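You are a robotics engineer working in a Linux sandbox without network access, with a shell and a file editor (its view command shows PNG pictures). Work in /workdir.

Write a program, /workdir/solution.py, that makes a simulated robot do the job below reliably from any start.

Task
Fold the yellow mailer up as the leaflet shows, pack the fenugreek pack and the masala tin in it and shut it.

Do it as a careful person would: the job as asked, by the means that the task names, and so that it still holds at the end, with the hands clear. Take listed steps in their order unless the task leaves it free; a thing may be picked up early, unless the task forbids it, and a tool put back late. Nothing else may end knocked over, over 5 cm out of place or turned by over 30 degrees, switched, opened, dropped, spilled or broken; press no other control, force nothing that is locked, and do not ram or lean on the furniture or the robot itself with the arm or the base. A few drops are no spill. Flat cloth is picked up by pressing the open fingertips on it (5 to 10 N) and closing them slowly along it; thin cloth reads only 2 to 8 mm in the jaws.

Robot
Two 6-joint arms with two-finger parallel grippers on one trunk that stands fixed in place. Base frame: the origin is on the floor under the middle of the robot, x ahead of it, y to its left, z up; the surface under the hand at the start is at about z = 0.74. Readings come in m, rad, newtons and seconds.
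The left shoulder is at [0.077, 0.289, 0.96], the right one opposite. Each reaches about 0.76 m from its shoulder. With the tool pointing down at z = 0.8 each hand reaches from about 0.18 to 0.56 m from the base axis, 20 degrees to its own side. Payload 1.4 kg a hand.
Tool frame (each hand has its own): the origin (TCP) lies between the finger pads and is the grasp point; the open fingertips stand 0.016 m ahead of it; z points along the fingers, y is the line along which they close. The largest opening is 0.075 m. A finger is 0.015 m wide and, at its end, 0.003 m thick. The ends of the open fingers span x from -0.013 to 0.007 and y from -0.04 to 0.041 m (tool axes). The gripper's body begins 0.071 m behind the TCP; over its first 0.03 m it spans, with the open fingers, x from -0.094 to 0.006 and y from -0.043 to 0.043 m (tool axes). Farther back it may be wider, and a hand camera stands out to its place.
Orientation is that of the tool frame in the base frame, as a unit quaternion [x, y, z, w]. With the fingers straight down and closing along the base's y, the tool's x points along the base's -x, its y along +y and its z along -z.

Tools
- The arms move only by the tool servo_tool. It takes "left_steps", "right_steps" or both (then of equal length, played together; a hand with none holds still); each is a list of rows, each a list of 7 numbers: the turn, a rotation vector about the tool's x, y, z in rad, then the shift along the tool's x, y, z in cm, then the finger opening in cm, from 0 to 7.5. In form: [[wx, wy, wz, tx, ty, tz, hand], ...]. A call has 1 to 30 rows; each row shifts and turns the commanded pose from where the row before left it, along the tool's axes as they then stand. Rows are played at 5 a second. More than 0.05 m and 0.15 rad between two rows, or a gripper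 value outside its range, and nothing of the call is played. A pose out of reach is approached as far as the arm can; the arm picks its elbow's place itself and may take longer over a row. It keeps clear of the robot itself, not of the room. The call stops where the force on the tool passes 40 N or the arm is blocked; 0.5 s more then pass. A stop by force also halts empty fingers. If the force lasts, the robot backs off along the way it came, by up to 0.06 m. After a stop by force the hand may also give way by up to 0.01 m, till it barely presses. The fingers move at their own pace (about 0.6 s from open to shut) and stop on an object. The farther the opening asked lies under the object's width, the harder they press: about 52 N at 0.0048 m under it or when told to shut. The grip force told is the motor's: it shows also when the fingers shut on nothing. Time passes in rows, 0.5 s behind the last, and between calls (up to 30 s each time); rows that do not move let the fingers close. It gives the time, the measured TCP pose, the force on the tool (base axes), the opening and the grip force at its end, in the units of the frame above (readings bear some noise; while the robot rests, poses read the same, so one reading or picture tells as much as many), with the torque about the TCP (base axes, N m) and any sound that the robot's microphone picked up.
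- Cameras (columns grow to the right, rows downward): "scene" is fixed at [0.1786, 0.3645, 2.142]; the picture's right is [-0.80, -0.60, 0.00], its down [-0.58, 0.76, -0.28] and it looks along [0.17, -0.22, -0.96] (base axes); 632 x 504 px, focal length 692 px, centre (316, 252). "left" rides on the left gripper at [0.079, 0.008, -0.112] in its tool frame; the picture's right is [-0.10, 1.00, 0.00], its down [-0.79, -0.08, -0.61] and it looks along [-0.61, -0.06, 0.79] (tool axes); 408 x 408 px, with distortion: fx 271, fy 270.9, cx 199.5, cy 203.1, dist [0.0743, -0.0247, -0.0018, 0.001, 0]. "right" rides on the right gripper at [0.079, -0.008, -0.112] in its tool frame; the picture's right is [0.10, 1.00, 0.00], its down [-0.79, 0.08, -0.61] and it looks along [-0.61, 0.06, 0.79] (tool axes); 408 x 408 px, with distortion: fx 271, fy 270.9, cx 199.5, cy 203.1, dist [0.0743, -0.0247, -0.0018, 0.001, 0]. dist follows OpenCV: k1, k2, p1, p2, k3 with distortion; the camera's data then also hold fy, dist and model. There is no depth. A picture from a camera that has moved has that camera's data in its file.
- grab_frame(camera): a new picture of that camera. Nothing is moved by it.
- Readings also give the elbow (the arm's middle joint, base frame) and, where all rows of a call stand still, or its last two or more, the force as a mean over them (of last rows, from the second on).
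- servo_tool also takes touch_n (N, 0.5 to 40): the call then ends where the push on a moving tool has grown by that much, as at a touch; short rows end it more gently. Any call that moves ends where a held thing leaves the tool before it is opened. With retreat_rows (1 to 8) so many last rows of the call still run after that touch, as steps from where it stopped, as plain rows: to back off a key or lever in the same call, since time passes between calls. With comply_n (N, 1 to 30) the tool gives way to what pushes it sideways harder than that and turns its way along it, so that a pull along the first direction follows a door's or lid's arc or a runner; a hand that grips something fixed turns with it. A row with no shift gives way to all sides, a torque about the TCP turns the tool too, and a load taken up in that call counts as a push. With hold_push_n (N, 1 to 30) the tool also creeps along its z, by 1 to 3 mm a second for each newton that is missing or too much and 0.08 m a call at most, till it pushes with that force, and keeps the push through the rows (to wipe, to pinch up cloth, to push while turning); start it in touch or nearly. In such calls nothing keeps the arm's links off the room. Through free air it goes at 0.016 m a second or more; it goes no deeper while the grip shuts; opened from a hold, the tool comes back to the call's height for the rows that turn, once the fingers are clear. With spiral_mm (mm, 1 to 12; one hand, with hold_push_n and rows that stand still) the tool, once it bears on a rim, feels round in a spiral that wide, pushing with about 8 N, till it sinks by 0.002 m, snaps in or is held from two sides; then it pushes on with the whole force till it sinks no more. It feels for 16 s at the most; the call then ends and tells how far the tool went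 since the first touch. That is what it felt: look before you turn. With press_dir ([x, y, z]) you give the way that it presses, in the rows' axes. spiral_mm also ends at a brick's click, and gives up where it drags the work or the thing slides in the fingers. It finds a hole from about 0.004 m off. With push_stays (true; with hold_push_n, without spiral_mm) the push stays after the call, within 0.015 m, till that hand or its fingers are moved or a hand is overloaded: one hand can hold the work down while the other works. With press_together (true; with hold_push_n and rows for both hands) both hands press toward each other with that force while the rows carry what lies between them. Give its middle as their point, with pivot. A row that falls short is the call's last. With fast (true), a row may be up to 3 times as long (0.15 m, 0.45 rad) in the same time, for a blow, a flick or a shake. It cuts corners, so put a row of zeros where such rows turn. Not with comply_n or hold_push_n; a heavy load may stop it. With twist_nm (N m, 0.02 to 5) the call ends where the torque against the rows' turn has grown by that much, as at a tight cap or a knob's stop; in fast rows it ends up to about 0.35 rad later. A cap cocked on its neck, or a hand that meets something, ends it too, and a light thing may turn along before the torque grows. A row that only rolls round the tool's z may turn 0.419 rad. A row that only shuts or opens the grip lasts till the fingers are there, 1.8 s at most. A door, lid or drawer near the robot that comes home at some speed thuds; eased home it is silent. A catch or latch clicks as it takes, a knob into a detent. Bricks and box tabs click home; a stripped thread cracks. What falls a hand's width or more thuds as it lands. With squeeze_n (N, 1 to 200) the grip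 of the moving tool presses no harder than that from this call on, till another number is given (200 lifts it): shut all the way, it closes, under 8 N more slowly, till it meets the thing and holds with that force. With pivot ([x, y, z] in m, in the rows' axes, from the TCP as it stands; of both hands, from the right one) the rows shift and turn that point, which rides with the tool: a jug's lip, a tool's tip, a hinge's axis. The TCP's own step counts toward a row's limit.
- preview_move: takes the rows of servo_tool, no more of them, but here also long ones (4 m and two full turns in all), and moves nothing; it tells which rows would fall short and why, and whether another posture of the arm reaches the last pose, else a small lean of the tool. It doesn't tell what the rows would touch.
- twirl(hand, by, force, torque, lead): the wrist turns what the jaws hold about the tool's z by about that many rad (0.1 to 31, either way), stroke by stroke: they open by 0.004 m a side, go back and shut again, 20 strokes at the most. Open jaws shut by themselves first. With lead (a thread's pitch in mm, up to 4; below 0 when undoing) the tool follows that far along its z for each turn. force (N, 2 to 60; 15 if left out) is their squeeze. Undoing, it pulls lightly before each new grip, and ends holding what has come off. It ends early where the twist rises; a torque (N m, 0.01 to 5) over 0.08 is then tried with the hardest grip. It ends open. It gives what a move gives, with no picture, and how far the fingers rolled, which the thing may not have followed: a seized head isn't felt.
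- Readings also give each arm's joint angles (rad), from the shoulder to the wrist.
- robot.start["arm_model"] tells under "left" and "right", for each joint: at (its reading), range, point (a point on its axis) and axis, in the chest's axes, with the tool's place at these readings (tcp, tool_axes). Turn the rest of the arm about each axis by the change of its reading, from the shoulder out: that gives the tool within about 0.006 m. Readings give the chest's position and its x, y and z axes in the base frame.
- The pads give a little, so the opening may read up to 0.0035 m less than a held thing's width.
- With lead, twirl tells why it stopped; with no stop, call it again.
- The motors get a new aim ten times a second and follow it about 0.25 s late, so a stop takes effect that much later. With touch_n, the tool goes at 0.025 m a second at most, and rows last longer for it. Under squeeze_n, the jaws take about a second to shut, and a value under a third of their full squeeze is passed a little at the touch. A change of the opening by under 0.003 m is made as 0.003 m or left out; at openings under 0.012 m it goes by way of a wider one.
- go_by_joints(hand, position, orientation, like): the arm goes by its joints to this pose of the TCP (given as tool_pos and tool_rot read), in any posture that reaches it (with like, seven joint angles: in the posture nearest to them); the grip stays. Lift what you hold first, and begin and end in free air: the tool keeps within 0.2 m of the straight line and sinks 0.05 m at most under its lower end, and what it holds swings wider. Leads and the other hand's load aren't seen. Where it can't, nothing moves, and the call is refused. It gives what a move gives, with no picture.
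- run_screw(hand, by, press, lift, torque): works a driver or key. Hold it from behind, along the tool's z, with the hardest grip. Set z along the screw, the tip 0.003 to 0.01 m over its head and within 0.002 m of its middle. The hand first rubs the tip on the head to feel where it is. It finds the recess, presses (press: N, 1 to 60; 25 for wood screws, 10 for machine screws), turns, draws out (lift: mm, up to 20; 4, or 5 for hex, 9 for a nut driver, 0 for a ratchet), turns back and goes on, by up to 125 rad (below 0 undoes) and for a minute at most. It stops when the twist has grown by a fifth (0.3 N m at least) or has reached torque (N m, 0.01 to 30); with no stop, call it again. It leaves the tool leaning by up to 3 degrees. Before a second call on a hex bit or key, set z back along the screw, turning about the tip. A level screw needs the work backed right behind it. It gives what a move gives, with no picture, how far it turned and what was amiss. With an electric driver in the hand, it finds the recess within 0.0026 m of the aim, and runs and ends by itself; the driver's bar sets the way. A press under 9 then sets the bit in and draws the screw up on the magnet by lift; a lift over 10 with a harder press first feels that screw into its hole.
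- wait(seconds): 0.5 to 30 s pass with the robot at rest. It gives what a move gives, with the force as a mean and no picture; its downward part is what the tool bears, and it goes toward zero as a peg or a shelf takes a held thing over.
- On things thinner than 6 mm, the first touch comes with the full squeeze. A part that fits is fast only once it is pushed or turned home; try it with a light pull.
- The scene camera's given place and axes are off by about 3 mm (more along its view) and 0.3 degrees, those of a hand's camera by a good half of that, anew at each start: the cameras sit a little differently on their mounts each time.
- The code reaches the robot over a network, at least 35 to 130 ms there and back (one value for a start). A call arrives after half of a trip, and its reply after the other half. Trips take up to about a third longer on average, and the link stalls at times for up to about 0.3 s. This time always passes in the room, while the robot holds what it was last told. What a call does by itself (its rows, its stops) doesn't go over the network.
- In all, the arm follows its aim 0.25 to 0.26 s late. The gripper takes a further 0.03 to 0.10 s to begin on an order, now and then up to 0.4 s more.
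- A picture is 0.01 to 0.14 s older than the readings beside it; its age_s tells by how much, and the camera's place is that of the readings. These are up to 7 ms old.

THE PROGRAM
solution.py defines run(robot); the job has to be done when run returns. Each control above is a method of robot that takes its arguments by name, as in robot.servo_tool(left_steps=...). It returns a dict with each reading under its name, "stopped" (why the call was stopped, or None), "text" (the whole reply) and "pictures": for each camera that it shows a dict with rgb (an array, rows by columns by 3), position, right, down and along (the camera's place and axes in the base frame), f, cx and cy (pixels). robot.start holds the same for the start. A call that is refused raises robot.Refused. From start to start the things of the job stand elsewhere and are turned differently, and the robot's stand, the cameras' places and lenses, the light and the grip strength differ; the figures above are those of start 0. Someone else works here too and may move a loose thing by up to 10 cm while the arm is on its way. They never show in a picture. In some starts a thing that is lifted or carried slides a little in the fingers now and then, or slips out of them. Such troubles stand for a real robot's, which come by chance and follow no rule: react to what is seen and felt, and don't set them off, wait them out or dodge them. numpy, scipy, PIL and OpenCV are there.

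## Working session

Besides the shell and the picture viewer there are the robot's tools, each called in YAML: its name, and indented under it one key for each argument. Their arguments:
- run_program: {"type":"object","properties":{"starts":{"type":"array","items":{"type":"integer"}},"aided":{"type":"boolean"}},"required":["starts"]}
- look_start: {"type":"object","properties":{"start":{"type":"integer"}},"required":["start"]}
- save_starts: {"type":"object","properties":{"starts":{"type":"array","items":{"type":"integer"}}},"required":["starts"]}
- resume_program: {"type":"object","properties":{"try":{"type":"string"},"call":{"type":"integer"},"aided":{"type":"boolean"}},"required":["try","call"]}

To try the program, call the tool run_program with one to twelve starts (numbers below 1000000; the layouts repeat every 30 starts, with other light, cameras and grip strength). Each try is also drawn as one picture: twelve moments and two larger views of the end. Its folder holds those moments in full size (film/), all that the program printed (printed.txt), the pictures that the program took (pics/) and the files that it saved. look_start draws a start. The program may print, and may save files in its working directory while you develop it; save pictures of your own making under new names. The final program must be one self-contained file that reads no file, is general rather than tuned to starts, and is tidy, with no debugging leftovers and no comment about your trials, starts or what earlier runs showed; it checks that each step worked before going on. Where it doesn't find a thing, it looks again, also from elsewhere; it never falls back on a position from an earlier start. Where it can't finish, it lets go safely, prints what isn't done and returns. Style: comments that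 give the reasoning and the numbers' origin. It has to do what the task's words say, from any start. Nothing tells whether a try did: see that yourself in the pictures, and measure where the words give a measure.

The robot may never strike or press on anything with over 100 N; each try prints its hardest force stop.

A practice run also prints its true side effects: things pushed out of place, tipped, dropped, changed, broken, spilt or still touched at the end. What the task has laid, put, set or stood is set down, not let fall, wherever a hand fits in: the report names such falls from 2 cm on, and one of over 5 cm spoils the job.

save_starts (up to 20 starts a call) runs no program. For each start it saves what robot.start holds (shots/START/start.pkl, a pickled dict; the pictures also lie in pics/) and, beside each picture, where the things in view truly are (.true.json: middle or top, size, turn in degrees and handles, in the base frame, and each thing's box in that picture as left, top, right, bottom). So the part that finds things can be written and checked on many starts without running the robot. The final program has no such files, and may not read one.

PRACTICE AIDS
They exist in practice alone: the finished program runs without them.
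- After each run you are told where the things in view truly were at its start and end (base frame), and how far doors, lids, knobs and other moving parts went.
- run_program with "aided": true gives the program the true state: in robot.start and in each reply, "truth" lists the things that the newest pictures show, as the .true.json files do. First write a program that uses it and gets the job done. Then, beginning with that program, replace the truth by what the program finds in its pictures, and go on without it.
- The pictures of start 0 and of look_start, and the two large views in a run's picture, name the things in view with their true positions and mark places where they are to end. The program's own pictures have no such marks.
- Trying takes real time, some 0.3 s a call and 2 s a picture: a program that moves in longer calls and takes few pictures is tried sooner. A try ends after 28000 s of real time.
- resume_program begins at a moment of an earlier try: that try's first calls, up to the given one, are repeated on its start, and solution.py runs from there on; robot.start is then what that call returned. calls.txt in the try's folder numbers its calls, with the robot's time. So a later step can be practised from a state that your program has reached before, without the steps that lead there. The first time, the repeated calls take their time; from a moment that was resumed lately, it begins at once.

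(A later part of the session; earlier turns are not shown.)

```bash
cd /workdir; cat src/a_geometry.py
```

```text
from contextlib import suppress

import cv2
import numpy as np
from scipy.linalg import block_diag
from scipy.optimize import least_squares
from scipy.spatial import cKDTree
from scipy.spatial.transform import Rotation

LEFT, RIGHT = 'left', 'right'
SIDES = (LEFT, RIGHT)
SIGN = {LEFT: -1, RIGHT: 1}
X, Y, Z = np.eye(3)
TABLE = 740.0
HALF = 1.5


# ---------------------------------------------------------------- frames
def unit(v):
    v = np.asarray(v, float)
    return v / np.maximum(np.linalg.norm(v, axis=-1, keepdims=True), 1e-12)


def cos(degrees):
    return np.cos(np.radians(degrees))


def sin(degrees):
    return np.sin(np.radians(degrees))


def frame(axes=np.eye(3), origin=(0, 0, 0)):
    axes, origin = np.asarray(axes, float), np.asarray(origin, float)
    pose = np.zeros(np.broadcast_shapes(axes.shape[:-2], origin.shape[:-1]) + (4, 4))
    pose[..., :3, :3], pose[..., :3, 3], pose[..., 3, 3] = axes, origin, 1
    return pose


def shift(by):
    return frame(origin=by)


def spin(axis, radians):
    """Rotation matrices about one unit axis."""
    k = np.cross(np.eye(3), axis)
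    a = np.asarray(radians, float)[..., None, None]
    return np.eye(3) + np.sin(a) * k + (1 - np.cos(a)) * (k @ k)


def turn(axis, degrees, about=(0, 0, 0)):
    return shift(about) @ frame(spin(axis, np.radians(degrees))) @ shift(-np.asarray(about, float))


def from_rotvec(v):
    return spin(unit(v), np.linalg.norm(v))


def to_rotvec(axes):
    return Rotation.from_matrix(axes).as_rotvec()


def moved(pose, points):
    points = np.asarray(points, float)
    if points.ndim == 1:
        return pose[..., :3, :3] @ points + pose[..., :3, 3]
    return points @ np.swapaxes(pose[..., :3, :3], -1, -2) + pose[..., None, :3, 3]


def inverse(pose):
    back = np.swapaxes(pose[..., :3, :3], -1, -2)
    return frame(back, -(back @ pose[..., :3, 3:])[..., 0])


def lying(x, y, yaw):
    """Frame of something that lies on the table, at the middle of the card's thickness."""
    x, y, yaw = np.broadcast_arrays(x, y, yaw)
    return frame(spin(Z, np.radians(yaw)), np.stack([x, y, np.full(x.shape, TABLE + HALF)], -1))


def place_of(pose):
    return np.array([pose[0, 3], pose[1, 3], np.degrees(np.arctan2(pose[1, 0], pose[0, 0]))])


# ---------------------------------------------------------------- the arms
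ROOT = {LEFT: np.array([60., 300, 960]), RIGHT: np.array([60., -300, 960])}
LINKS = np.array([(20, 0, 0), (0, 0, 264), (-60, 0, 245), (0, 0, 74.)])
WRIST = np.array([-44, 0, -166.3])
MOTOR = np.array([-66., 0, 0])
LOW = np.array([-2.58, -1.536, 0.35, -1.536, -1.536, -2.06])
HIGH = np.array([2.58, 2.06, 3.054, 1.536, 1.536, 2.06])
STIFFNESS = np.array([80, 80, 80, 10, 10, 10.])


def joints_of(side, reading):
    q, sign = reading[side + '_joint angles'], 1 if side == RIGHT else -1
    return np.array([sign * q[0], q[1], q[3], q[4], sign * (q[5] - np.pi / 2), sign * q[6]])


def forward(side, q):
    """Tool pose and the five points shoulder, elbow, forearm's end, wrist, wrist motor."""
    heading = spin(Z, q[..., 0])
    points = [ROOT[side] + heading @ LINKS[0]]
    for i in (1, 2, 3):
        axes = heading @ spin(Y, q[..., 1:i + 1].sum(-1))
        points.append(points[-1] + axes @ LINKS[i])
    points.append(points[-1] + axes @ MOTOR)
    axes = axes @ spin(X, q[..., 4]) @ spin(Z, q[..., 5])
    return frame(axes, points[3] - axes @ WRIST), np.stack(points, -2)


def backward(side, pose):
    """Joint angles for tool poses, and how far (rad) they stay inside the joints' ranges."""
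    x, y, z = np.moveaxis(moved(pose, WRIST) - ROOT[side], -1, 0)
    heading = np.arctan2(y, x)
    m = spin(Z, -heading) @ pose[..., :3, :3]
    dip = np.arctan2(m[..., 0, 2], m[..., 2, 2]) % (2 * np.pi)
    out, up = np.hypot(x, y) - LINKS[0, 0] - LINKS[3, 2] * np.sin(dip), z - LINKS[3, 2] * np.cos(dip)
    upper, fore = np.linalg.norm(LINKS[1:3], axis=1)
    bend = np.arccos(np.clip((out ** 2 + up ** 2 - upper ** 2 - fore ** 2) / (2 * upper * fore), -1, 1))
    shoulder = np.arctan2(out, up) - np.arctan2(fore * np.sin(bend), upper + fore * np.cos(bend))
    elbow = bend - np.arctan2(LINKS[2, 0], LINKS[2, 2])
    q = np.stack([heading, shoulder, elbow, dip - shoulder - elbow, -np.arcsin(np.clip(m[..., 1, 2], -1, 1)),
                  np.arctan2(m[..., 1, 0], m[..., 1, 1])], -1)
    return q, np.minimum(q - LOW, HIGH - q).min(-1)


def hinges(side, q):
    """The joints' axes and a point on each."""
    pose, at = forward(side, q)
    heading = spin(Z, q[..., 0])
    bend, swing = heading[..., 1], (heading @ spin(Y, q[..., 1:4].sum(-1)))[..., 0]
    return (np.stack([heading[..., 2], bend, bend, bend, swing, pose[..., :3, 2]], -2),
            np.concatenate([0 * at[..., :1, :] + ROOT[side], at[..., (0, 1, 2, 3, 3), :]], -2))


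def levers(side, q, point):
    """Motion (m per rad) of a point of the tool for each joint."""
    axes, anchors = hinges(side, q)
    return np.cross(axes, moved(forward(side, q)[0], point)[..., None, :] - anchors) / 1000


def softness(side, q):
    """How far (degrees per N) the hand tips over when its fingertips press down."""
    pose, at = forward(side, q)
    arms = (moved(pose, TIP)[..., None, :] - at) @ spin(Z, q[..., 0])
    ahead = (arms[..., :3, 0] / STIFFNESS[1:4]).sum(-1)
    aside = arms[..., 3, 1] * np.cos(q[..., 1:4].sum(-1)) / STIFFNESS[4]
    return np.degrees(np.hypot(ahead, aside) / 1000)


# ---------------------------------------------------------------- the hand's shape
TIP = np.array([2., 0, 16])
FINGER = np.array([(-60, -80, 24), (-43, -46, 17), (-19, -30, 7.5), (4, -13, 3.5), (16, -2, 3.)])
FINGER_BACK = 7.0
LINK = 42
BLOCKS = np.array([[(-94, -45, -101), (8, 45, -60)], [(68, -24, -136), (100, 24, -104)],
                   [(-14, -8, -130), (70, 8, -115)], [(-76, -32, -198), (-12, 32, -100)]], float)
BONES = np.array([np.interp(np.r_[0:1:6j, 1.2:2:6j, 2.33:4:6j], range(5), one) for one in np.eye(5)]).T


def lattice(low, high, step):
    axes = [np.linspace(a, b, int(np.ceil((b - a) / step)) + 1) for a, b in zip(low, high)]
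    return np.stack(np.meshgrid(*axes), -1).reshape(-1, len(axes))


CORNERS = np.vstack([lattice(a, b, 999) for a, b in BLOCKS])
BULK = np.vstack([lattice(a, b, 34) for a, b in BLOCKS])


def finger_points(opening):
    return np.array([(x, s * (opening / 2 + y), z) for s in (1, -1) for z, edge, thick in FINGER
                     for x in (edge, FINGER_BACK) for y in (0, thick)])


HULL = np.vstack([CORNERS, finger_points(50)[1::2]])


def finger_gap(points, opening):
    """Distance of points (tool axes) from the fingers, never overrated."""
    x, y, z = np.moveaxis(points, -1, 0)
    out = abs(y) - opening / 2
    edge, thick = np.interp(z, FINGER[:, 0], FINGER[:, 1]), np.interp(z, FINGER[:, 0], FINGER[:, 2])
    return np.maximum.reduce([z - FINGER[-1, 0], FINGER[0, 0] - z, x - FINGER_BACK, 0.75 * (edge - x),
                              -out, out - thick])


def body_gap(points):
    x, y, z = np.moveaxis(points, -1, 0)
    return np.minimum.reduce([np.maximum(np.maximum(abs(x - c[0]) - h[0], abs(y - c[1]) - h[1]), abs(z - c[2]) - h[2])
                              for c, h in zip(BLOCKS.mean(1), (BLOCKS[:, 1] - BLOCKS[:, 0]) / 2)])


def bones(points):
    """Points along upper arm (6), forearm (6), wrist (3) and wrist motor (3)."""
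    return BONES @ points


GUARDED = np.vstack([CORNERS, finger_points(75).reshape(2, len(FINGER), 4, 3)[:, (0, -1), 1::2].reshape(-1, 3)])


def trunk_gap(pose):
    """Room between the hand and where it may not go: the robot's stand and the arms' feet, which the robot refuses
    to come within 22 mm of, and the room's side walls."""
    x, y, z = np.moveaxis(moved(pose, GUARDED), -1, 0)
    stand = np.linalg.norm(np.maximum([x - 146, abs(y) - 426, z - 851], 0), axis=0)
    foot = np.linalg.norm([x - 60, abs(y) - 300, np.maximum(z - 980, 0)], axis=0) - 51
    return np.minimum.reduce([stand - 22, foot - 22, x - 40, y + 570, 720 - y]).min(-1)


# ---------------------------------------------------------------- the blank
def mirrored(half):
    return half + [(-u, v) for u, v in half[::-1]]


def blank():
    """name: (parent, point on the crease, direction away from the crease, outline)."""
    panels = {'floor': (None, None, None, mirrored([(103.2, -61.5), (103.2, 61.5)])),
              'front wall': ('floor', (0, -61.5), (0, -1), mirrored([(100, -61.5), (100, -124.5)])),
              'back wall': ('floor', (0, 61.5), (0, 1), mirrored([(100, 61.5), (100, 125)])),
              'lid': ('back wall', (0, 125), (0, 1), mirrored([(92, 125), (92, 243)])),
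              'flap': ('lid', (0, 243), (0, 1), mirrored([(87, 243), (87, 280), (81, 294), (67, 300)]))}
    ear = [(100, 66), (153, 66), (157, 70), (157, 106), (133, 119), (100, 122)]
    for side, s in ((LEFT, -1), (RIGHT, 1)):
        for name, parent, outline in (
                ('front ear', 'front wall', [(u, -v) for u, v in ear]),
                ('back ear', 'back wall', ear),
                ('outer wall', 'floor', [(103.2, -61.5), (166.3, -61.5), (166.3, 61.5), (103.2, 61.5)]),
                ('wall top', side + ' outer wall', [(166.3, -58.5), (173, -58.5), (173, 58.5), (166.3, 58.5)]),
                ('inner wall', side + ' wall top', [(173, -58.5), (235, -56), (235, 56), (173, 58.5)]),
                ('wing', 'lid', [(92, 125), (110, 135), (130, 156), (146, 180), (146, 217), (92, 236)])):
            panels[side + ' ' + name] = (parent, (s * outline[0][0], 0), (s, 0), [(s * u, v) for u, v in outline])
    return panels


def anticlockwise(outline):
    p = np.array(outline, float)
    q = np.roll(p, -1, 0)
    return p if (p[:, 0] * q[:, 1] - p[:, 1] * q[:, 0]).sum() > 0 else p[::-1]


PANELS = blank()
NAMES = list(PANELS)
INDEX = {name: i for i, name in enumerate(NAMES)}
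OUTLINE = {name: anticlockwise(panel[3]) for name, panel in PANELS.items()}
OUTWARD = {name: unit(np.roll(p, -1, 0) - p)[:, ::-1] * (1, -1) for name, p in OUTLINE.items()}


def flat(p):
    p = np.asarray(p, float)
    return np.concatenate([p, np.zeros(p.shape[:-1] + (1,))], -1)


def crease(name):
    """A point on a panel's crease, the direction away from it and the axis it folds up about."""
    point, out = flat(PANELS[name][1]), flat(PANELS[name][2])
    return point, out, np.cross(out, Z)


def outside(name, p):
    """How far points of the flat blank lie outside a panel (below 0: inside)."""
    return (p[..., :2] @ OUTWARD[name].T - (OUTWARD[name] * OUTLINE[name]).sum(1)).max(-1)


def folded(angles):
    """Every panel's frame in the floor's."""
    poses = [np.eye(4)]
    for name in NAMES[1:]:
        point, _, axis = crease(name)
        poses.append(poses[INDEX[PANELS[name][0]]] @ turn(axis, angles.get(name, 0), point))
    return np.array(poses)


def rim(outline, step):
    """Points along an outline and its outward normals there."""
    points, normals = [], []
    for a, b in zip(outline, np.roll(outline, -1, 0)):
        count = int(np.ceil(np.linalg.norm(b - a) / step))
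        points += [a + (b - a) * (i + 0.5) / count for i in range(count)]
        normals += [unit(b - a)[::-1] * (1, -1)] * count
    return flat(points), flat(normals)


def dots(name):
    inner = lattice(OUTLINE[name].min(0), OUTLINE[name].max(0), 15)
    return np.vstack([flat(OUTLINE[name]), rim(OUTLINE[name], 8)[0], flat(inner[outside(name, inner) < -5])])


DOTS = np.vstack([dots(name) for name in NAMES])
DOT_PANEL = np.concatenate([np.full(len(dots(name)), i) for i, name in enumerate(NAMES)])


def carried(poses, panels, points):
    return (poses[panels, :3, :3] @ points[..., None])[..., 0] + poses[panels, :3, 3]


def cloud(angles):
    return carried(folded(angles), DOT_PANEL, DOTS)
```

```bash
cd /workdir; cat src/b_ways.py
```

```text
# ---------------------------------------------------------------- ways of using a hand on the box
class Trouble(Exception):
    """A step went wrong in a way that looking again and retrying may mend."""


class Slip(Trouble):
    """The robot has felt something leave the jaws."""


class Ways:
    """Alternatives for one hand.  Each is a few key poses in the floor's frame, one for each stage; a stage is
    (angles of the creases, jaw opening, panels that the fingers may touch)."""

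    def __init__(self, options, stages, press=0):
        self.stages, self.press, self.barred = stages, press, {}
        poses = np.array([o[0] for o in options]).reshape(max(len(options), 1), -1, 4, 4)
        room = np.min(moved(poses, CORNERS)[..., 2], axis=(1, 2), initial=99) - 6
        clouds = [cloud(stage[0]) for stage in stages]
        for i, (points, (_, opening, touching)) in enumerate(zip(clouds, stages) if options else ()):
            live = np.flatnonzero(room > 1)
            raised = points[:, 2] > 2
            free = ~np.isin(DOT_PANEL[raised], [INDEX[name] for name in touching])
            for part in np.array_split(live, len(live) // 100 + 1):
                local = moved(inverse(poses[part, i % poses.shape[1]]), points[raised]).astype(np.float32)
                gap = np.minimum(body_gap(local).min(-1, initial=99) - 3,
                                 finger_gap(local[:, free], opening).min(-1, initial=99))
                room[part] = np.minimum(room[part], gap - HALF)
        keep = np.flatnonzero(room[:len(options)] > 1)
        if not len(keep):
            raise Trouble('the card leaves no room for the hand')
        self.poses, self.room = poses[keep], room[keep]
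        self.merit = np.minimum(self.room, 12) / 12 - np.array([options[i][1] for i in keep])
        self.details = [options[i][2] for i in keep]
        self.trees = [cKDTree(points) for points in (clouds if poses.shape[1] > 1 else [np.vstack(clouds)])]

    def reach(self, hand, box, spare, some=slice(None)):
        """Scores and joint angles of the ways with the box there, and which of them this arm can follow."""
        poses = box @ self.poses[some]
        q, margin = hand.roughly(poses)
        margin = np.minimum(margin, 0.08 + (trunk_gap(poses) - 5 - self.press * 0.7) / 120).min(-1, initial=9)
        score = self.merit[some] + np.minimum(margin, 0.35) / 0.35
        if self.press:
            score -= np.maximum(softness(hand.side, q[:, 0]) * 16 - 8, 0) / 10
        if self.barred:
            margin = margin - 9 * self.barred[hand.side][some]
        return score, q, np.flatnonzero((margin > spare) & (abs(np.diff(q, axis=1)).max((1, 2), initial=0) < 1.7))

    def unhindered(self, box, ground, some):
        return ground.above(moved(box @ self.poses[some], HULL)).min((1, 2), initial=99) > 3

    def hope(self, hand, box, ground):
        """A quick guess at the best score, from a sample of the ways."""
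        some = np.argsort(-self.merit)[::len(self.merit) // 100 + 1]
        score, _, good = self.reach(hand, box, 0.13, some)
        return score[good[self.unhindered(box, ground, some[good])]].max(initial=-9)

    def ranked(self, hand, box, ground, spare, most=100):
        """(score, index, joints) of the ways that this arm can follow with its links clear of the card, best first."""
        side = hand.side
        score, q, good = self.reach(hand, box, spare)
        if self.press:
            tips = moved(box @ self.poses[good, 0], TIP + np.outer((-1, 1), Y) * self.stages[0][1] / 2)
            good = good[tips[..., 0].min(-1) > ground.edge + 12]
        good = good[np.argsort(-score[good])[:most]]
        aimed = forward(side, q[good] - levers(side, q[good], TIP)[..., 2] * self.press / STIFFNESS)[0]
        good = good[self.unhindered(box, ground, good) & (trunk_gap(aimed).min(-1) > 12)]
        links = moved(inverse(box), bones(forward(side, q[good])[1])[..., 8:, :])
        gap = np.min([tree.query(links[:, i], distance_upper_bound=LINK + 20)[0].min(-1)
                      for i, tree in enumerate(self.trees)], 0) - LINK
        score[good] -= np.maximum(20 - gap, 0) / 40
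        return [(score[i], i, q[i]) for i in sorted(good[gap > 0], key=lambda i: -score[i])]


def pointing(along, across, tip):
    """Tool pose with the fingers along one direction, closing along another, the fingertip at a point."""
    return frame(np.array([np.cross(across, along), across, along]).T, tip) @ shift(-TIP)


def upright(heading, aside, ahead, tip=(0, 0, 0)):
    """Fingers down with the camera toward heading, then the wrist leaned toward +v (ahead) and +u (aside)."""
    lean = spin(Y, np.radians(aside)) @ spin(X, np.radians(-ahead))
    return pointing(lean @ -Z, lean @ (sin(heading), -cos(heading), 0), tip)


LEANS = [(a, b) for a in (-45, -30, -15, 0, 15, 30, 45) for b in (-40, -25, -10, 5, 20) if np.hypot(a, b) < 53]


def blend(a, b, part):
    return {name: a.get(name, 0) * (1 - part) + b.get(name, 0) * part for name in {*a, *b}}


def between(path, part):
    """The creases' angles some part of the way along a list of states."""
    i = min(int(part * (len(path) - 1)), len(path) - 2)
    return blend(path[i], path[i + 1], part * (len(path) - 1) - i)


class Bite:
    """Jaws from above across a wall that lies flat or nearly, to be tilted about its crease.  A flat wall is taken by
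    its ear, with the inner finger in the cut beside it; a wall that has risen stops the inner finger itself."""

    def __init__(self, name, along, camera, lean, risen):
        point, self.out, axis = crease(name)
        self.point, self.camera, self.lean = point + abs(axis) * along, axis * camera, lean
        near, far, self.slack = (3.5, 59.3, 3.5) if abs(along) > 100 else (1, 63, 9)
        self.first = min(risen / 4, 5)
        self.middle, self.span = np.array([(near + far) / 2, far - near]) * cos(risen - self.first)

    def pose(self, tilt, height=1):
        up, out = Z * cos(tilt) - self.out * sin(tilt), self.out * cos(tilt) + Z * sin(tilt)
        along = -up * cos(self.lean) - self.camera * sin(self.lean)
        across = np.cross(along, self.camera * cos(self.lean) - up * sin(self.lean))
        return pointing(along, across, self.point + out * self.middle + Z * height)


def bite_ways(name, angles, places, touching, tilt):
    risen, options = angles.get(name, 0), []
    for along in places:
        for camera in (1, -1):
            for lean in (12, 18, 25, 33) if abs(along) > 100 else (-22, -11, 0, 12, 24, 34):
                bite = Bite(name, along, camera, lean, risen)
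                options.append(([bite.pose(angle) for angle in (bite.first, tilt / 2, tilt)], abs(lean - 16) / 80, bite))
    return Ways(options, [(angles, 75, touching)] + [({**angles, name: risen + angle}, bite.span, touching) for angle in (tilt / 2, tilt)], 20)


def grasps(name, depth):
    """Tool poses on the flat blank that pinch a panel about depth deep, across any stretch of its free edge."""
    for angle in range(0, 360, 15):
        along = np.array([cos(angle), sin(angle), 0])
        for point, normal in zip(*rim(OUTLINE[name], 16)):
            tip = point + along * depth
            before = point - np.outer((3, 12, 25), along)
            if normal @ along < -0.7 and outside(name, tip) < -12 and \
                    all((outside(other, before) > 1).all() for other in NAMES):
                for across in (Z, -Z):
                    yield pointing(along, across, tip), 0.5 * (1 + normal @ along)


def pinch_ways(name, path, entry=None, also=(), leave=3, depth=22):
    """Pinch a panel and carry it through a list of states.  With entry, the open jaws come in as they would for that
    state, and shutting them bends the panel there from the first state."""
    i = INDEX[name]
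    start = entry or path[0]
    parts = np.linspace(0, 1, 5)
    states = [between([start] + path[1:], part) for part in parts]
    frames = np.array([folded(state)[i] for state in states])
    first = folded(path[0])[i]
    options = []
    for grasp, cost in grasps(name, depth):
        near = frames[0] @ grasp
        near[:3, 3] += moved(first @ grasp, TIP - 10 * Z) - moved(near, TIP - 10 * Z)
        poses = [near @ shift(-(depth + 18) * Z), near, *(frames @ grasp)]
        options.append((poses, cost, grasp))
    return Ways(options, [(path[0], 44, also)] * 2 + [(state, 3, (name, *also)) for state in states[:-1]] + [(states[-1], leave, (name, *also))])


def pins(spots):
    return lambda path: hold_ways(path, spots)


def hold_ways(path, spots):
    """One shut hand presses the blank on the table, at one of these (u, v, cost)."""
    poses = [(upright(heading, *lean), np.hypot(*lean) / 150) for heading in range(0, 360, 30) for lean in LEANS]
    options = [([shift((u, v, HALF)) @ pose], cost + more, None)
               for u, v, cost in spots for pose, more in poses]
    return Ways(options, [(between(path, part), 0, ()) for part in np.linspace(1, 0, 11)], 16)


def grip_ways(path):
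    """One hand holds the box by its front wall, which it keeps upright."""
    first, *rest = [{**state, 'front wall': 87} for state in path]
    return pinch_ways('front wall', [path[0], *rest], first, leave=30)


FINGER_EDGES = np.array([(x, y, z) for z in np.arange(16, -40, -2.)
                         for x in (np.interp(z, FINGER[:, 0], FINGER[:, 1]), FINGER_BACK)
                         for y in (0, np.interp(z, FINGER[:, 0], FINGER[:, 2]))])
SHUT_EDGES = np.vstack([FINGER_EDGES, FINGER_EDGES * (1, -1, 1)])


def behind(name, panel, spot, hand, edges=SHUT_EDGES, face=1):
    """The hand, turned as given, with its fingertip at a spot of a panel and then drawn back till it only just
    touches the panel's underside (face -1: its upper side)."""
    pose = shift(moved(panel, flat(spot))) @ hand
    local = moved(inverse(panel) @ pose, edges)
    depth = np.where(outside(name, local) < 0, face * local[..., 2], 0).max(-1) + HALF
    return shift(-face * depth[..., None] * panel[:3, 2]) @ pose


def facing(path):
    """1 where a path folds the card further, -1 where it opens it."""
    return np.sign(max((goal - path[0].get(name, 0) for name, goal in path[-1].items()), key=abs))


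def pushing(path, spot, hand, sway, part):
    """Pose some part of the way through a push; the hand sways by (aside, ahead) degrees over the whole of it."""
    name, first, later = spot[0], np.array(spot[1]), np.array(spot[-1])
    hand = turn(Y, sway[0] * part) @ turn(X, -sway[1] * part) @ hand
    return behind(name, folded(between(path, part))[INDEX[name]], first + (later - first) * min(4 * part, 1), hand, face=facing(path))


def push_ways(path, spots, touching=(), sways=((0, 0),), leans=LEANS):
    """Shut fingers push the card through a list of states.  spots: a panel and the (u, v) where they bear at first,
    and later."""
    parts = np.linspace(0, 1, 7)
    states = [between(path, part) for part in parts]
    hands = np.array([upright(heading, *lean) for heading in range(0, 360, 30) for lean in leans])
    options = []
    for spot in spots:
        panels = np.array([folded(state)[INDEX[spot[0]]] for state in states]) @ frame(np.diag([1, facing(path), facing(path)]))
        for sway in sways:
            poses = np.stack([pushing(path, spot, hands, sway, part) for part in parts], 1)
            # Fingers that have to move along their own length towards the wrist would only slide off the edge.
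            slip = -(poses[..., :3, 2] * panels[:, :3, 2]).sum(-1).min(1)
            # Where the shaft bears on the panel's edge instead of the tip on its face, the push has other levers.
            aloof = -moved(inverse(panels) @ poses, TIP)[:, :3, 2].min(1)
            cost = (1 + poses[..., 2, 2].mean(1)) / 2 + np.maximum(slip - 0.3, 0) + np.maximum(aloof - 8, 0) / 12
            clear = shift(-10 * panels[0, :3, 2]) @ poses[:, :1]
            poses = np.concatenate([clear @ shift(-45 * Z), clear, poses], 1)
            good = (slip < 0.9) & (moved(poses, TIP)[..., 2].min(1) > 2)
            options += [(poses[i], cost[i] + np.hypot(*sway) / 300, (spot, hands[i], sway)) for i in np.flatnonzero(good)]
    names = {spot[0] for spot in spots}
    return Ways(options, [(path[0], 0, ()), (path[0], 0, names)] + [(state, 0, (*names, *touching)) for state in states])


class Roll:
    """The inner fingertip takes a side wall from the table up, over the top and down inside the box.  Pushed at its
    far end, the card gives at one crease after the other, from the floor outward, each time where the lever is
    longest.  On the way the jaws open, so that the outer finger backs the wall, and at the end they squeeze it."""
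    # Outer wall, wall top and inner wall (degrees); the fingertip's distance from the inner wall's crease; the hand's
    # lean; the outer finger's distance from the upright wall; the shift toward the front that keeps the hand off the
    # lid's wing.
    RAISE = [(8, 0, 0, 52, 48, 0, 0), (35, 3, 3, 48, 48, 0, 0), (65, 3, 3, 47, 48, 0, 0), (92, 5, 5, 46, 42, 0, 0)]
    OVER = [(40, 0, 0, 36, 44, 0, 20), (65, 3, 3, 36, 44, 0, 20), (91, 6, 5, 35, 40, 10, 20), (91, 22, 12, 33, 36, 22, 20),
            (91, 55, 14, 27, 28, 20, 20), (90, 70, 15, 23, 21, 18, 20), (78, 88, 10, 22, 18, 32, 20), (64, 99, 3, 22, 15, 48, 20),
            (50, 110, 0, 22, 15, 62, 20), (70, 86, 5, 22, 18, 40, 20), (90, 70, 10, 21, 20, 14, 20), (90, 88, 16, 19, 16, 9, 20),
            (90, 90, 40, 28, 2, 3, 14), (90, 90, 66, 44, -13, 0, 4), (90, 76, 104, 44, -13, 0, 0), (90, 90, 90, 44, -2, 0, 0)]

    def __init__(self, keys, side, angles, along, heading, ahead):
        self.side, self.angles, self.heading, self.ahead = side, angles, heading, ahead
        self.names = [side + part for part in (' outer wall', ' wall top', ' inner wall')]
        now = [angles.get(name, 0) for name in self.names]
        self.flat = now[0] < 12
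        self.keys = np.array(keys, float)
        self.keys[:, -1] = along - self.keys[:, -1]
        if self.flat:
            self.keys[0, -1] = -28
        else:
            # Creases that were bent before keep what they have, and the fingertip starts a little behind the card.
            self.keys[:, :3] = np.maximum(self.keys[:, :3], np.minimum(now, 90))
            self.keys[0, 0] = now[0] - 5

    def at(self, step):
        """Pose, opening, the inner wall's axes and state at a key, or between two."""
        *angles, reach, lean, spare, along = (np.interp(step, range(len(self.keys)), column) for column in self.keys.T)
        state, name, sign = {**self.angles, **dict(zip(self.names, angles))}, self.names[2], SIGN[self.side]
        panel, spot = folded(state)[INDEX[name]], (sign * (173 + reach), along)
        hand = upright(self.heading, sign * lean, self.ahead)
        tip = moved(panel, (*spot, -HALF))
        across = 104.7 + spare - sign * tip[0]
        opening = np.clip(across / cos(lean) if lean > 0 else across * cos(lean) - (64.6 - tip[2]) * sin(lean), 0, 72)
        inner = np.array([1, -np.sign(hand[0, 1] * sign), 1])
        gap = Y * inner * opening / 2
        edges = FINGER_EDGES * inner + gap if opening else SHUT_EDGES
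        return behind(name, panel, spot, hand @ shift(-gap), edges), opening, panel[:3, :3], state


def roll_ways(keys, side, angles):
    options, touching = [], [side + part for part in (' inner wall', ' wall top', ' outer wall', ' front ear', ' back ear')]
    for along in (-24, -16, -8, 0, 12, 24):
        for heading in (-90,) if keys is Roll.OVER else range(0, 360, 30):
            for ahead in (-38, -31, -24, -15, -5, 5):
                roll = Roll(keys, side, angles, along, heading, ahead)
                stops = [roll.at(i) for i in range(len(keys))]
                outset = shift((22 * SIGN[side], 0, 0) * np.array(roll.flat)) @ stops[0][0] @ shift(-35 * Z)
                options.append(([outset] + [stop[0] for stop in stops], abs(along) / 80 + abs(ahead) / 150, roll))
    return Ways(options, [(angles, stops[0][1], touching)] + [(state, opening, touching) for _, opening, _, state in stops])


class Astride:
    """Open jaws astride the ridge between lid and flap.  Keys: the angles of lid and flap; the rear fingertip's
    distance from the ridge and its gap to the lid; the same for the front fingertip and the flap."""

    def __init__(self, keys, angles, along, heading, aside):
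        self.keys, self.angles, self.along, self.hand = np.array(keys, float), angles, along, upright(heading, aside, 0)

    def at(self, step):
        """Pose, opening, the flap's axes and state at a key, or between two."""
        lid, flap, back, off_lid, down, off_flap = (np.interp(step, range(len(self.keys)), column) for column in self.keys.T)
        state = {**self.angles, 'lid': lid, 'flap': flap}
        panels = folded(state)[[INDEX['lid'], INDEX['flap']]]
        rear, front = carried(panels, [0, 1], np.array([(self.along, 243 - back, -HALF - off_lid), (self.along, 243 + down, -HALF - off_flap)]))
        across = rear - front
        pose = shift((rear + front) / 2) @ frame(spin(X, np.arctan2(across[2], across[1]))) @ self.hand
        return pose, np.linalg.norm(across), panels[1, :3, :3], state


def astride_ways(keys, angles):
    options = []
    for along in (-30, 0, 30):
        for heading in (0, 180):
            for aside in (-30, -20, -10, 0, 10, 20, 30):
                way = Astride(keys, angles, along, heading, aside)
                stops = [way.at(i) for i in range(len(keys))]
                options.append(([stops[0][0] @ shift(-25 * Z)] + [stop[0] for stop in stops], abs(along) / 80 + abs(aside) / 50, way))
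    return Ways(options, [(angles, stops[0][1], ())] + [(state, opening, ('lid', 'flap', 'front wall')) for _, opening, _, state in stops])


def side_grip(size, lean, roll, flip):
    """Tool pose in an item's frame, whose origin is the middle of its underside: jaws across its width, with the
    lower fingertip 3 mm above the underside."""
    return upright(180 * flip, lean, roll, (0, 0, 3 + abs(sin(roll)) * size[1] / 2))


GRIPS = [(lean, flip) for lean in (-36, -24, -12, 0, 12, 24, 36) for flip in (0, 1)]


def place_ways(angles, size, rest):
    """Lower an item into the box on to this height, its length along the box's."""
    options = []
    for lean, flip in GRIPS:
        for v in (-8, 0):
            for yaw in (-8, 0, 8, 172, 180, 188):
                pose = shift((0, v, rest)) @ turn(Z, yaw) @ side_grip(size, lean, 0, flip)
                poses = [shift((82 - rest) * part * Z) @ pose for part in (1, 0.5, 0)]
                options.append((poses, abs(lean) / 90 + abs(sin(yaw)), GRIPS.index((lean, flip))))
    return Ways(options, [(angles, size[1] + 8, ())] * 3)


CORE = np.array([(-44, 0, -130), (-44, 0, -80), (-22, 0, -30), (0, 0, 0), (30, 0, -120), (85, 0, -120.)])
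GIRTH = np.r_[[52] * 15, [41] * 3, 48, 57, 47, 22, 22, 22]
APART = GIRTH[:, None] + GIRTH
APART[-len(CORE):, -len(CORE):] = -99
SKIN = np.vstack([BULK, finger_points(0), finger_points(60)])


def arms_gap(side, q, other_q):
    """Room between two arms, for all their postures.  The girths include the margin that the robot keeps."""
    pose, points = forward(side, q)
    other_pose, other_points = forward(other(side), other_q)
    mine = np.concatenate([bones(points), moved(pose, CORE)], -2)
    links = np.linalg.norm(mine[..., None, :] - np.vstack([bones(other_points), moved(other_pose, CORE)]), axis=-1) - APART
    local = moved(inverse(pose), moved(other_pose, SKIN))
    return np.minimum(links.min((-1, -2)), np.minimum(body_gap(local), finger_gap(local, 0)).min(-1) - 10)


def other(side):
    return LEFT if side == RIGHT else RIGHT


def choose(hands, box, ground, work, hold=None, spare=0.08):
    """Best (score, side, way of working, way of holding) with the box there, or None."""
    best = None
    for side in SIDES:
        workers = work.ranked(hands[side], box, ground, spare)
        holders = hold.ranked(hands[other(side)], box, ground, spare) if hold and workers else []
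        for score, i, q in workers[:8]:
            j = None
            if hold:
                if not holders:
                    break
                held = np.array([h[2][-1] for h in holders[:100]])
                gaps = np.min([arms_gap(other(side), held, at) for at in q], 0)
                total = np.array([h[0] for h in holders[:100]]) + np.minimum(gaps, 40) / 40 - 99 * (gaps < 13)
                score, j = score + total.max() - 3, holders[total.argmax()][1]
            if score > -50 and (best is None or score > best[0]):
                best = (score, side, i, j)
    return best
```

```bash
cd /workdir; cat src/c_motion.py
```

```text
# ---------------------------------------------------------------- moving the arms
FRICTION = np.array([7, 21, 16, 12, 15, 14]) / 1000
SWEEP = np.array([350, 350, 300, 200, 170, 90])
NO_FORCE = np.zeros(3)


def joint_distance(a, b):
    return np.linalg.norm((a - b) * SWEEP, axis=-1)


class Hand:
    """One arm.  goal: the joint angles it should rest at; aim: those it is told, which lie beyond the goal by the
    joints' friction and by the give that makes the wanted force."""

    def __init__(self, side, reading):
        self.side, self.opening = side, reading[side + '_gripper_width'] * 1000
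        self.fault, self.doubt = np.zeros(9), np.diag(np.square([1.2, 1.2, 1.2, 2.5, 2.5, 2.5, 6, 6, 1.5]))
        self.twist, self.offset = np.eye(3), np.zeros(3)
        self.seat, self.seats, self.load = np.zeros(3), [], np.zeros((0, 3))
        self.read(reading)
        self.restart()

    def read(self, reading):
        self.q = joints_of(self.side, reading)
        self.width = reading[self.side + '_gripper_width'] * 1000
        self.force = np.array(reading[self.side + '_ft_force'])
        self.read_pose = frame(Rotation.from_quat(reading[self.side + '_tool_rot']).as_matrix(),
                               np.array(reading[self.side + '_tool_pos']) * 1000)

    def restart(self):
        self.aim, self.goal, self.give = self.q, self.q, np.zeros(6)

    def placed(self, q):
        """Where the tool and the links truly are at these readings."""
        pose, points = forward(self.side, q + np.radians(self.fault[:6]))
        return frame(self.twist @ pose[..., :3, :3], pose[..., :3, 3] + self.fault[6:] + self.offset), points + self.fault[6:]

    def pose(self):
        return self.placed(self.q)[0]

    def roughly(self, pose):
        q = backward(self.side, shift(-self.fault[6:]) @ pose)[0] - np.radians(self.fault[:6])
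        return q, np.minimum(q - LOW, HIGH - q).min(-1)

    def joints_for(self, pose):
        return self.roughly(frame(self.twist.T @ pose[:3, :3], pose[:3, 3] - self.offset))

    def effects(self):
        """How the tool turns (degrees) and shifts (mm) with each fault."""
        axes, anchors = hinges(self.side, self.q)
        return np.block([[axes.T, np.zeros((3, 3))], [np.radians(np.cross(axes, self.pose()[:3, 3] - anchors)).T, np.eye(3)]])

    def spread(self):
        return self.effects() @ self.doubt @ self.effects().T + np.diag(np.square([0.5] * 3 + [2] * 3))

    def learn(self, error, left):
        """A picture has shown the tool off by this error, but for the covariance left.  What the faults can explain
        of it holds everywhere; the rest holds around here."""
        pose, spread = self.pose(), self.spread()
        gain = self.doubt @ self.effects().T @ np.linalg.inv(spread)
        self.fault = self.fault + gain @ error
        self.doubt = self.doubt - gain @ (spread - left) @ gain.T + np.diag(np.square([0.04] * 6 + [0.2] * 3))
        now = self.pose()
        self.twist = from_rotvec(np.radians(error[:3])) @ pose[:3, :3] @ now[:3, :3].T @ self.twist
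        self.offset = self.offset + pose[:3, 3] + error[3:] - now[:3, 3]

    def track(self, stops, point, step, swing):
        """(joints, opening, give) row by row; the tool's point goes straight from stop to stop."""
        pose, opening, give, out = self.placed(self.goal)[0], self.opening, self.give, []
        for target, wanted, force in stops:
            wanted = opening if wanted is None else wanted
            a, b = moved(pose, point), moved(target, point)
            rotvec = to_rotvec(pose[:3, :3].T @ target[:3, :3])
            low = moved(target, finger_points(wanted))[:, 2].min() < TABLE + 15
            count = int(np.ceil(max(np.linalg.norm(b - a) / step, np.linalg.norm(rotvec) / swing,
                                    low * (a - b)[2] / 8, 1)))
            for part in np.arange(1, count + 1) / count:
                q, margin = self.joints_for(frame(pose[:3, :3] @ from_rotvec(rotvec * part), a + (b - a) * part)
                                            @ shift(-np.asarray(point)))
                if margin < -0.02:
                    raise Trouble(f'the {self.side} arm does not reach there')
                share = min(1, 14 / (softness(self.side, q) * np.linalg.norm(force) + 1e-6))
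                out.append((q, opening + (wanted - opening) * part,
                            give * (1 - part) + levers(self.side, q, point) @ force * share / STIFFNESS * part))
            pose, opening, give = target, wanted, out[-1][2]
        return out

    def rows(self, track):
        """A joint that moves is led by its friction; the lead builds up within the first few mrad."""
        rows = []
        for q, opening, give in track:
            lead = self.aim - self.goal - self.give
            lead = np.clip(lead + 8 * (q + give - self.goal - self.give),
                           np.minimum(lead, -FRICTION), np.maximum(lead, FRICTION))
            self.goal, self.give, self.opening = q, give, opening
            rows += self.rows_to(q + give + lead)
        return rows

    def rows_to(self, aim):
        aim = np.clip(aim, LOW + 0.004, HIGH - 0.004)
        start, end = forward(self.side, self.aim)[0], forward(self.side, aim)[0]
        rotvec, way = to_rotvec(start[:3, :3].T @ end[:3, :3]), end[:3, 3] - start[:3, 3]
        count = int(np.ceil(max(np.linalg.norm(way) / 49, np.linalg.norm(rotvec) / 0.148, 1)))
        self.aim = aim
        return [[*map(float, rotvec / count), *map(float, way @ start[:3, :3] @ from_rotvec(rotvec * i / count) / count / 10),
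                 float(np.clip(self.opening / 10, 0, 7.5))] for i in range(count)]


class Rig:
    """Both arms, and what is known of the things around them."""

    def __init__(self, robot):
        self.robot = robot
        self.hands = {side: Hand(side, robot.start) for side in SIDES}
        self.box, self.angles = np.eye(4), {}
        self.ground, self.eye, self.holds, self.clicks = None, None, {}, 0
        self.random = np.random.default_rng(0)

    def heard(self, reply):
        self.clicks += reply['text'].count('click')
        for hand in self.hands.values():
            hand.read(reply)

    def play(self, hand, rows, hold=2, **options):
        rows = rows + [[0.] * 6 + [float(np.clip(hand.opening / 10, 0, 7.5))]] * hold
        for i in range(0, len(rows), 30):
            reply = self.robot.servo_tool(**{hand.side + '_steps': rows[i:i + 30]}, **options)
            self.heard(reply)
            if reply['stopped'] or 'out of reach' in reply['text']:
                if reply['stopped']:
                    self.resume(self.hands[other(hand.side)])
                else:
                    self.start_afresh(hand)
                hand.restart()
                why = reply['stopped'] or 'out of reach'
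                raise (Slip if 'left the tool' in why else Trouble)(f'the {hand.side} arm was stopped: {why}')

    def resume(self, hand):
        """A stop makes the robot drop its aim for the resting arm too."""
        aim, hand.aim = hand.aim, hand.q
        if hand.side in self.holds:
            self.heard(self.robot.servo_tool(**{hand.side + '_steps': hand.rows_to(aim)}))
        else:
            hand.restart()

    def start_afresh(self, hand):
        """After a row has fallen short, only a move to a given pose tells where the arm is being sent."""
        try:
            self.heard(self.robot.go_by_joints(
                hand=hand.side, position=list(hand.read_pose[:3, 3] / 1000 + 0.004 * Z),
                orientation=list(Rotation.from_matrix(hand.read_pose[:3, :3]).as_quat())))
        except self.robot.Refused:
            pass

    def move(self, hand, stops, point=TIP, step=30, swing=0.09, hold=2, **options):
        """stops: poses in the floor's frame, or (pose, opening), or (pose, opening, force in the floor's axes)."""
        stops = [(*stop, NO_FORCE)[:3] if isinstance(stop, tuple) else (stop, None, NO_FORCE) for stop in stops]
        stops = [(self.box @ pose, opening, self.box[:3, :3] @ force) for pose, opening, force in stops]
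        self.play(hand, hand.rows(hand.track(stops, point, step, swing)), hold, **options)

    def wait(self, seconds):
        for part in np.diff(np.linspace(0, seconds, int(np.ceil(seconds / 30)) + 1)):
            self.heard(self.robot.wait(seconds=float(part)))

    def at(self, hand):
        return inverse(self.box) @ hand.pose()

    def settle(self, hand, within=1.5, point=TIP):
        """Take up what the joints lack of their goal; one that has to turn back first crosses its friction."""
        way = np.sign(hand.aim - hand.goal - hand.give)
        for _ in range(4):
            lack = hand.goal - hand.q
            if np.linalg.norm(lack @ levers(hand.side, hand.q, point)) * 1000 < within:
                return
            lack *= abs(lack) > 0.0012
            back = (lack != 0) & (np.sign(lack) != way)
            way = np.where(lack != 0, np.sign(lack), way)
            self.play(hand, hand.rows_to(hand.aim + lack + back * way * FRICTION * 1.1), 1)

    def shortfall(self, hand):
        """The further force (floor's axes) that it would take to bring the fingertips to their goal."""
        arms = levers(hand.side, hand.q, TIP)
        return np.linalg.solve(arms.T @ (arms / STIFFNESS[:, None]), (hand.goal - hand.q) @ arms) @ self.box[:3, :3]

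    def insist(self, hand, way, first, last, most, **options):
        """Follow a way from one of its keys to another, half a key at a time, each time adding most of the force that
        was lacking.  That force turns with the card that is pushed."""
        push = NO_FORCE
        for step in np.arange(first, last, 0.5):
            stops = [way.at(step + more) for more in (0.125, 0.25, 0.375, 0.5)]
            with suppress(Slip):
                self.move(hand, [(pose, opening, axes @ push) for pose, opening, axes, _ in stops], step=12, hold=0, **options)
            push = push + 0.6 * self.shortfall(hand) @ stops[-1][2]
            push *= most / max(np.linalg.norm(push), most)

    def room(self, hand, q, things, openings):
        """Clearance (mm) of an arm in these postures from things (a tree of points), table, trunk and the other arm."""
        pose, points = hand.placed(q)
        local = moved(inverse(pose), things.data).astype(np.float32)
        hull = moved(pose, np.vstack([CORNERS, finger_points(openings.max()), hand.load]))
        lowest = np.minimum(hull[..., 2] - TABLE, self.ground.above(hull)).min(-1)
        links, load = things.query(bones(points)[:, 6:])[0].min(-1), things.query(moved(pose, hand.load))[0].min(-1, initial=99)
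        return np.minimum.reduce([np.minimum(body_gap(local), finger_gap(local, openings[:, None])).min(-1), lowest, load - 5,
                                  links - LINK, trunk_gap(pose) + 5, np.minimum(q - LOW, HIGH - q).min(-1) * 300,
                                  arms_gap(hand.side, q, self.hands[other(hand.side)].q)])

    def route(self, hand, end, opening):
        """Straight legs in joint space to a posture.  Trees of legs grow from both ends till they meet, first toward
        postures that back off from the ends, then at random.  The room asked for grows from what there is at the
        ends to 20 mm, or to less where no such way turns up."""
        things = moved(self.box, cloud(self.angles))
        things = cKDTree(np.vstack([things[things[:, 2] > TABLE + 4], (0, 0, 0)]))
        ends = np.array([hand.goal, end])
        least = np.r_[[self.room(hand, q[None], things, np.array([width]))[0] for q, width in zip(ends, (hand.opening, opening))]]

        def advance(a, b, wanted):
            """The free postures on the leg from a to b, and whether they are all of it."""
            q = np.linspace(a, b, int(joint_distance(a, b) / 20) + 2)[1:]
            far = joint_distance(q[:, None], ends)
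            asked = np.minimum(wanted, (np.minimum(least * wanted / 28, least - 4) + wanted / 200 * far).min(-1))
            widths = np.interp(far[:, 0] / (far.sum(1) + 1e-6), (0.3, 0.7), (hand.opening, opening))
            for first in range(0, len(q), 8):
                some = slice(first, first + 8)
                tight = self.room(hand, q[some], things, widths[some]) < asked[some]
                if tight.any():
                    return list(q[:max(first + tight.argmax() - 1, 0)]), False
            return list(q), True

        def grow(tree, target, wanted):
            way = min(tree, key=lambda way: joint_distance(way[-1], target))
            more, there = advance(way[-1], target, wanted)
            tree += [way + more] * bool(more)
            return way + more, there

        def shortened(way, wanted):
            legs, at = [], 0
            while at < len(way) - 1:
                at = next((i for i in range(len(way) - 1, at + 1, -2) if advance(way[at], way[i], wanted)[1]), at + 1)
                legs.append(way[at])
            return legs

        poses, trees = forward(hand.side, ends)[0], [[[q]] for q in ends]
        vias = backward(hand.side, np.concatenate([poses] + [backed for far in (50, 110) for backed in
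                                                             (poses @ shift(-far * Z), shift(far * Z) @ poses)]))[0]
        for i in range(1200):
            wanted, side = (20, 12, 7, 7)[i // 300], i % 2
            via = vias[i] if i < len(vias) else ends[0] + (end - ends[0]) * self.random.random() + self.random.normal(0, 60 + i % 300, 6) / SWEEP
            way = grow(trees[side], via, wanted)[0]
            rest, there = grow(trees[1 - side], way[-1], wanted)
            if there:
                return shortened((way + rest[-2::-1])[::1 - 2 * side], wanted)
        raise Trouble(f'no free way for the {hand.side} arm')

    def travel(self, hand, pose, opening, pace=1.0, squeeze=200, tries=2):
        """Through free air to a pose in the base frame; the jaws change midway."""
        hand.twist, hand.offset = np.eye(3), np.zeros(3)
        end, margin = hand.joints_for(pose)
        if margin < 0:
            raise Trouble(f'the {hand.side} arm does not reach there')
        track, start = [], hand.goal
        for via in self.route(hand, end, opening):
            poses = forward(hand.side, np.linspace(start, via, 9))[0]
            count = max(np.linalg.norm(np.diff(poses[:, :3, 3], axis=0), axis=1).sum() / 42,
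                        np.linalg.norm(np.diff(poses[:, :3, :3], axis=0), axis=(1, 2)).sum() / 0.18) / pace
            track += [*np.linspace(start, via, int(count) + 2)[1:], via]
            start = via
        widths = np.interp(np.linspace(0, 1, len(track)), (0.3, 0.7), (hand.opening, opening))
        try:
            self.play(hand, hand.rows([(q, w, np.zeros(6)) for q, w in zip(track, widths)]), 1, squeeze_n=squeeze)
        except Trouble as trouble:
            if not tries or 'out of reach' not in str(trouble):
                raise
            self.travel(hand, pose, opening, pace / 2, squeeze, tries - 1)
        if tries and joint_distance(hand.q, hand.goal) > 30:
            note('desync', joint_distance(hand.q, hand.goal))
            hand.restart()
            self.travel(hand, pose, opening, pace, squeeze, tries - 1)
```

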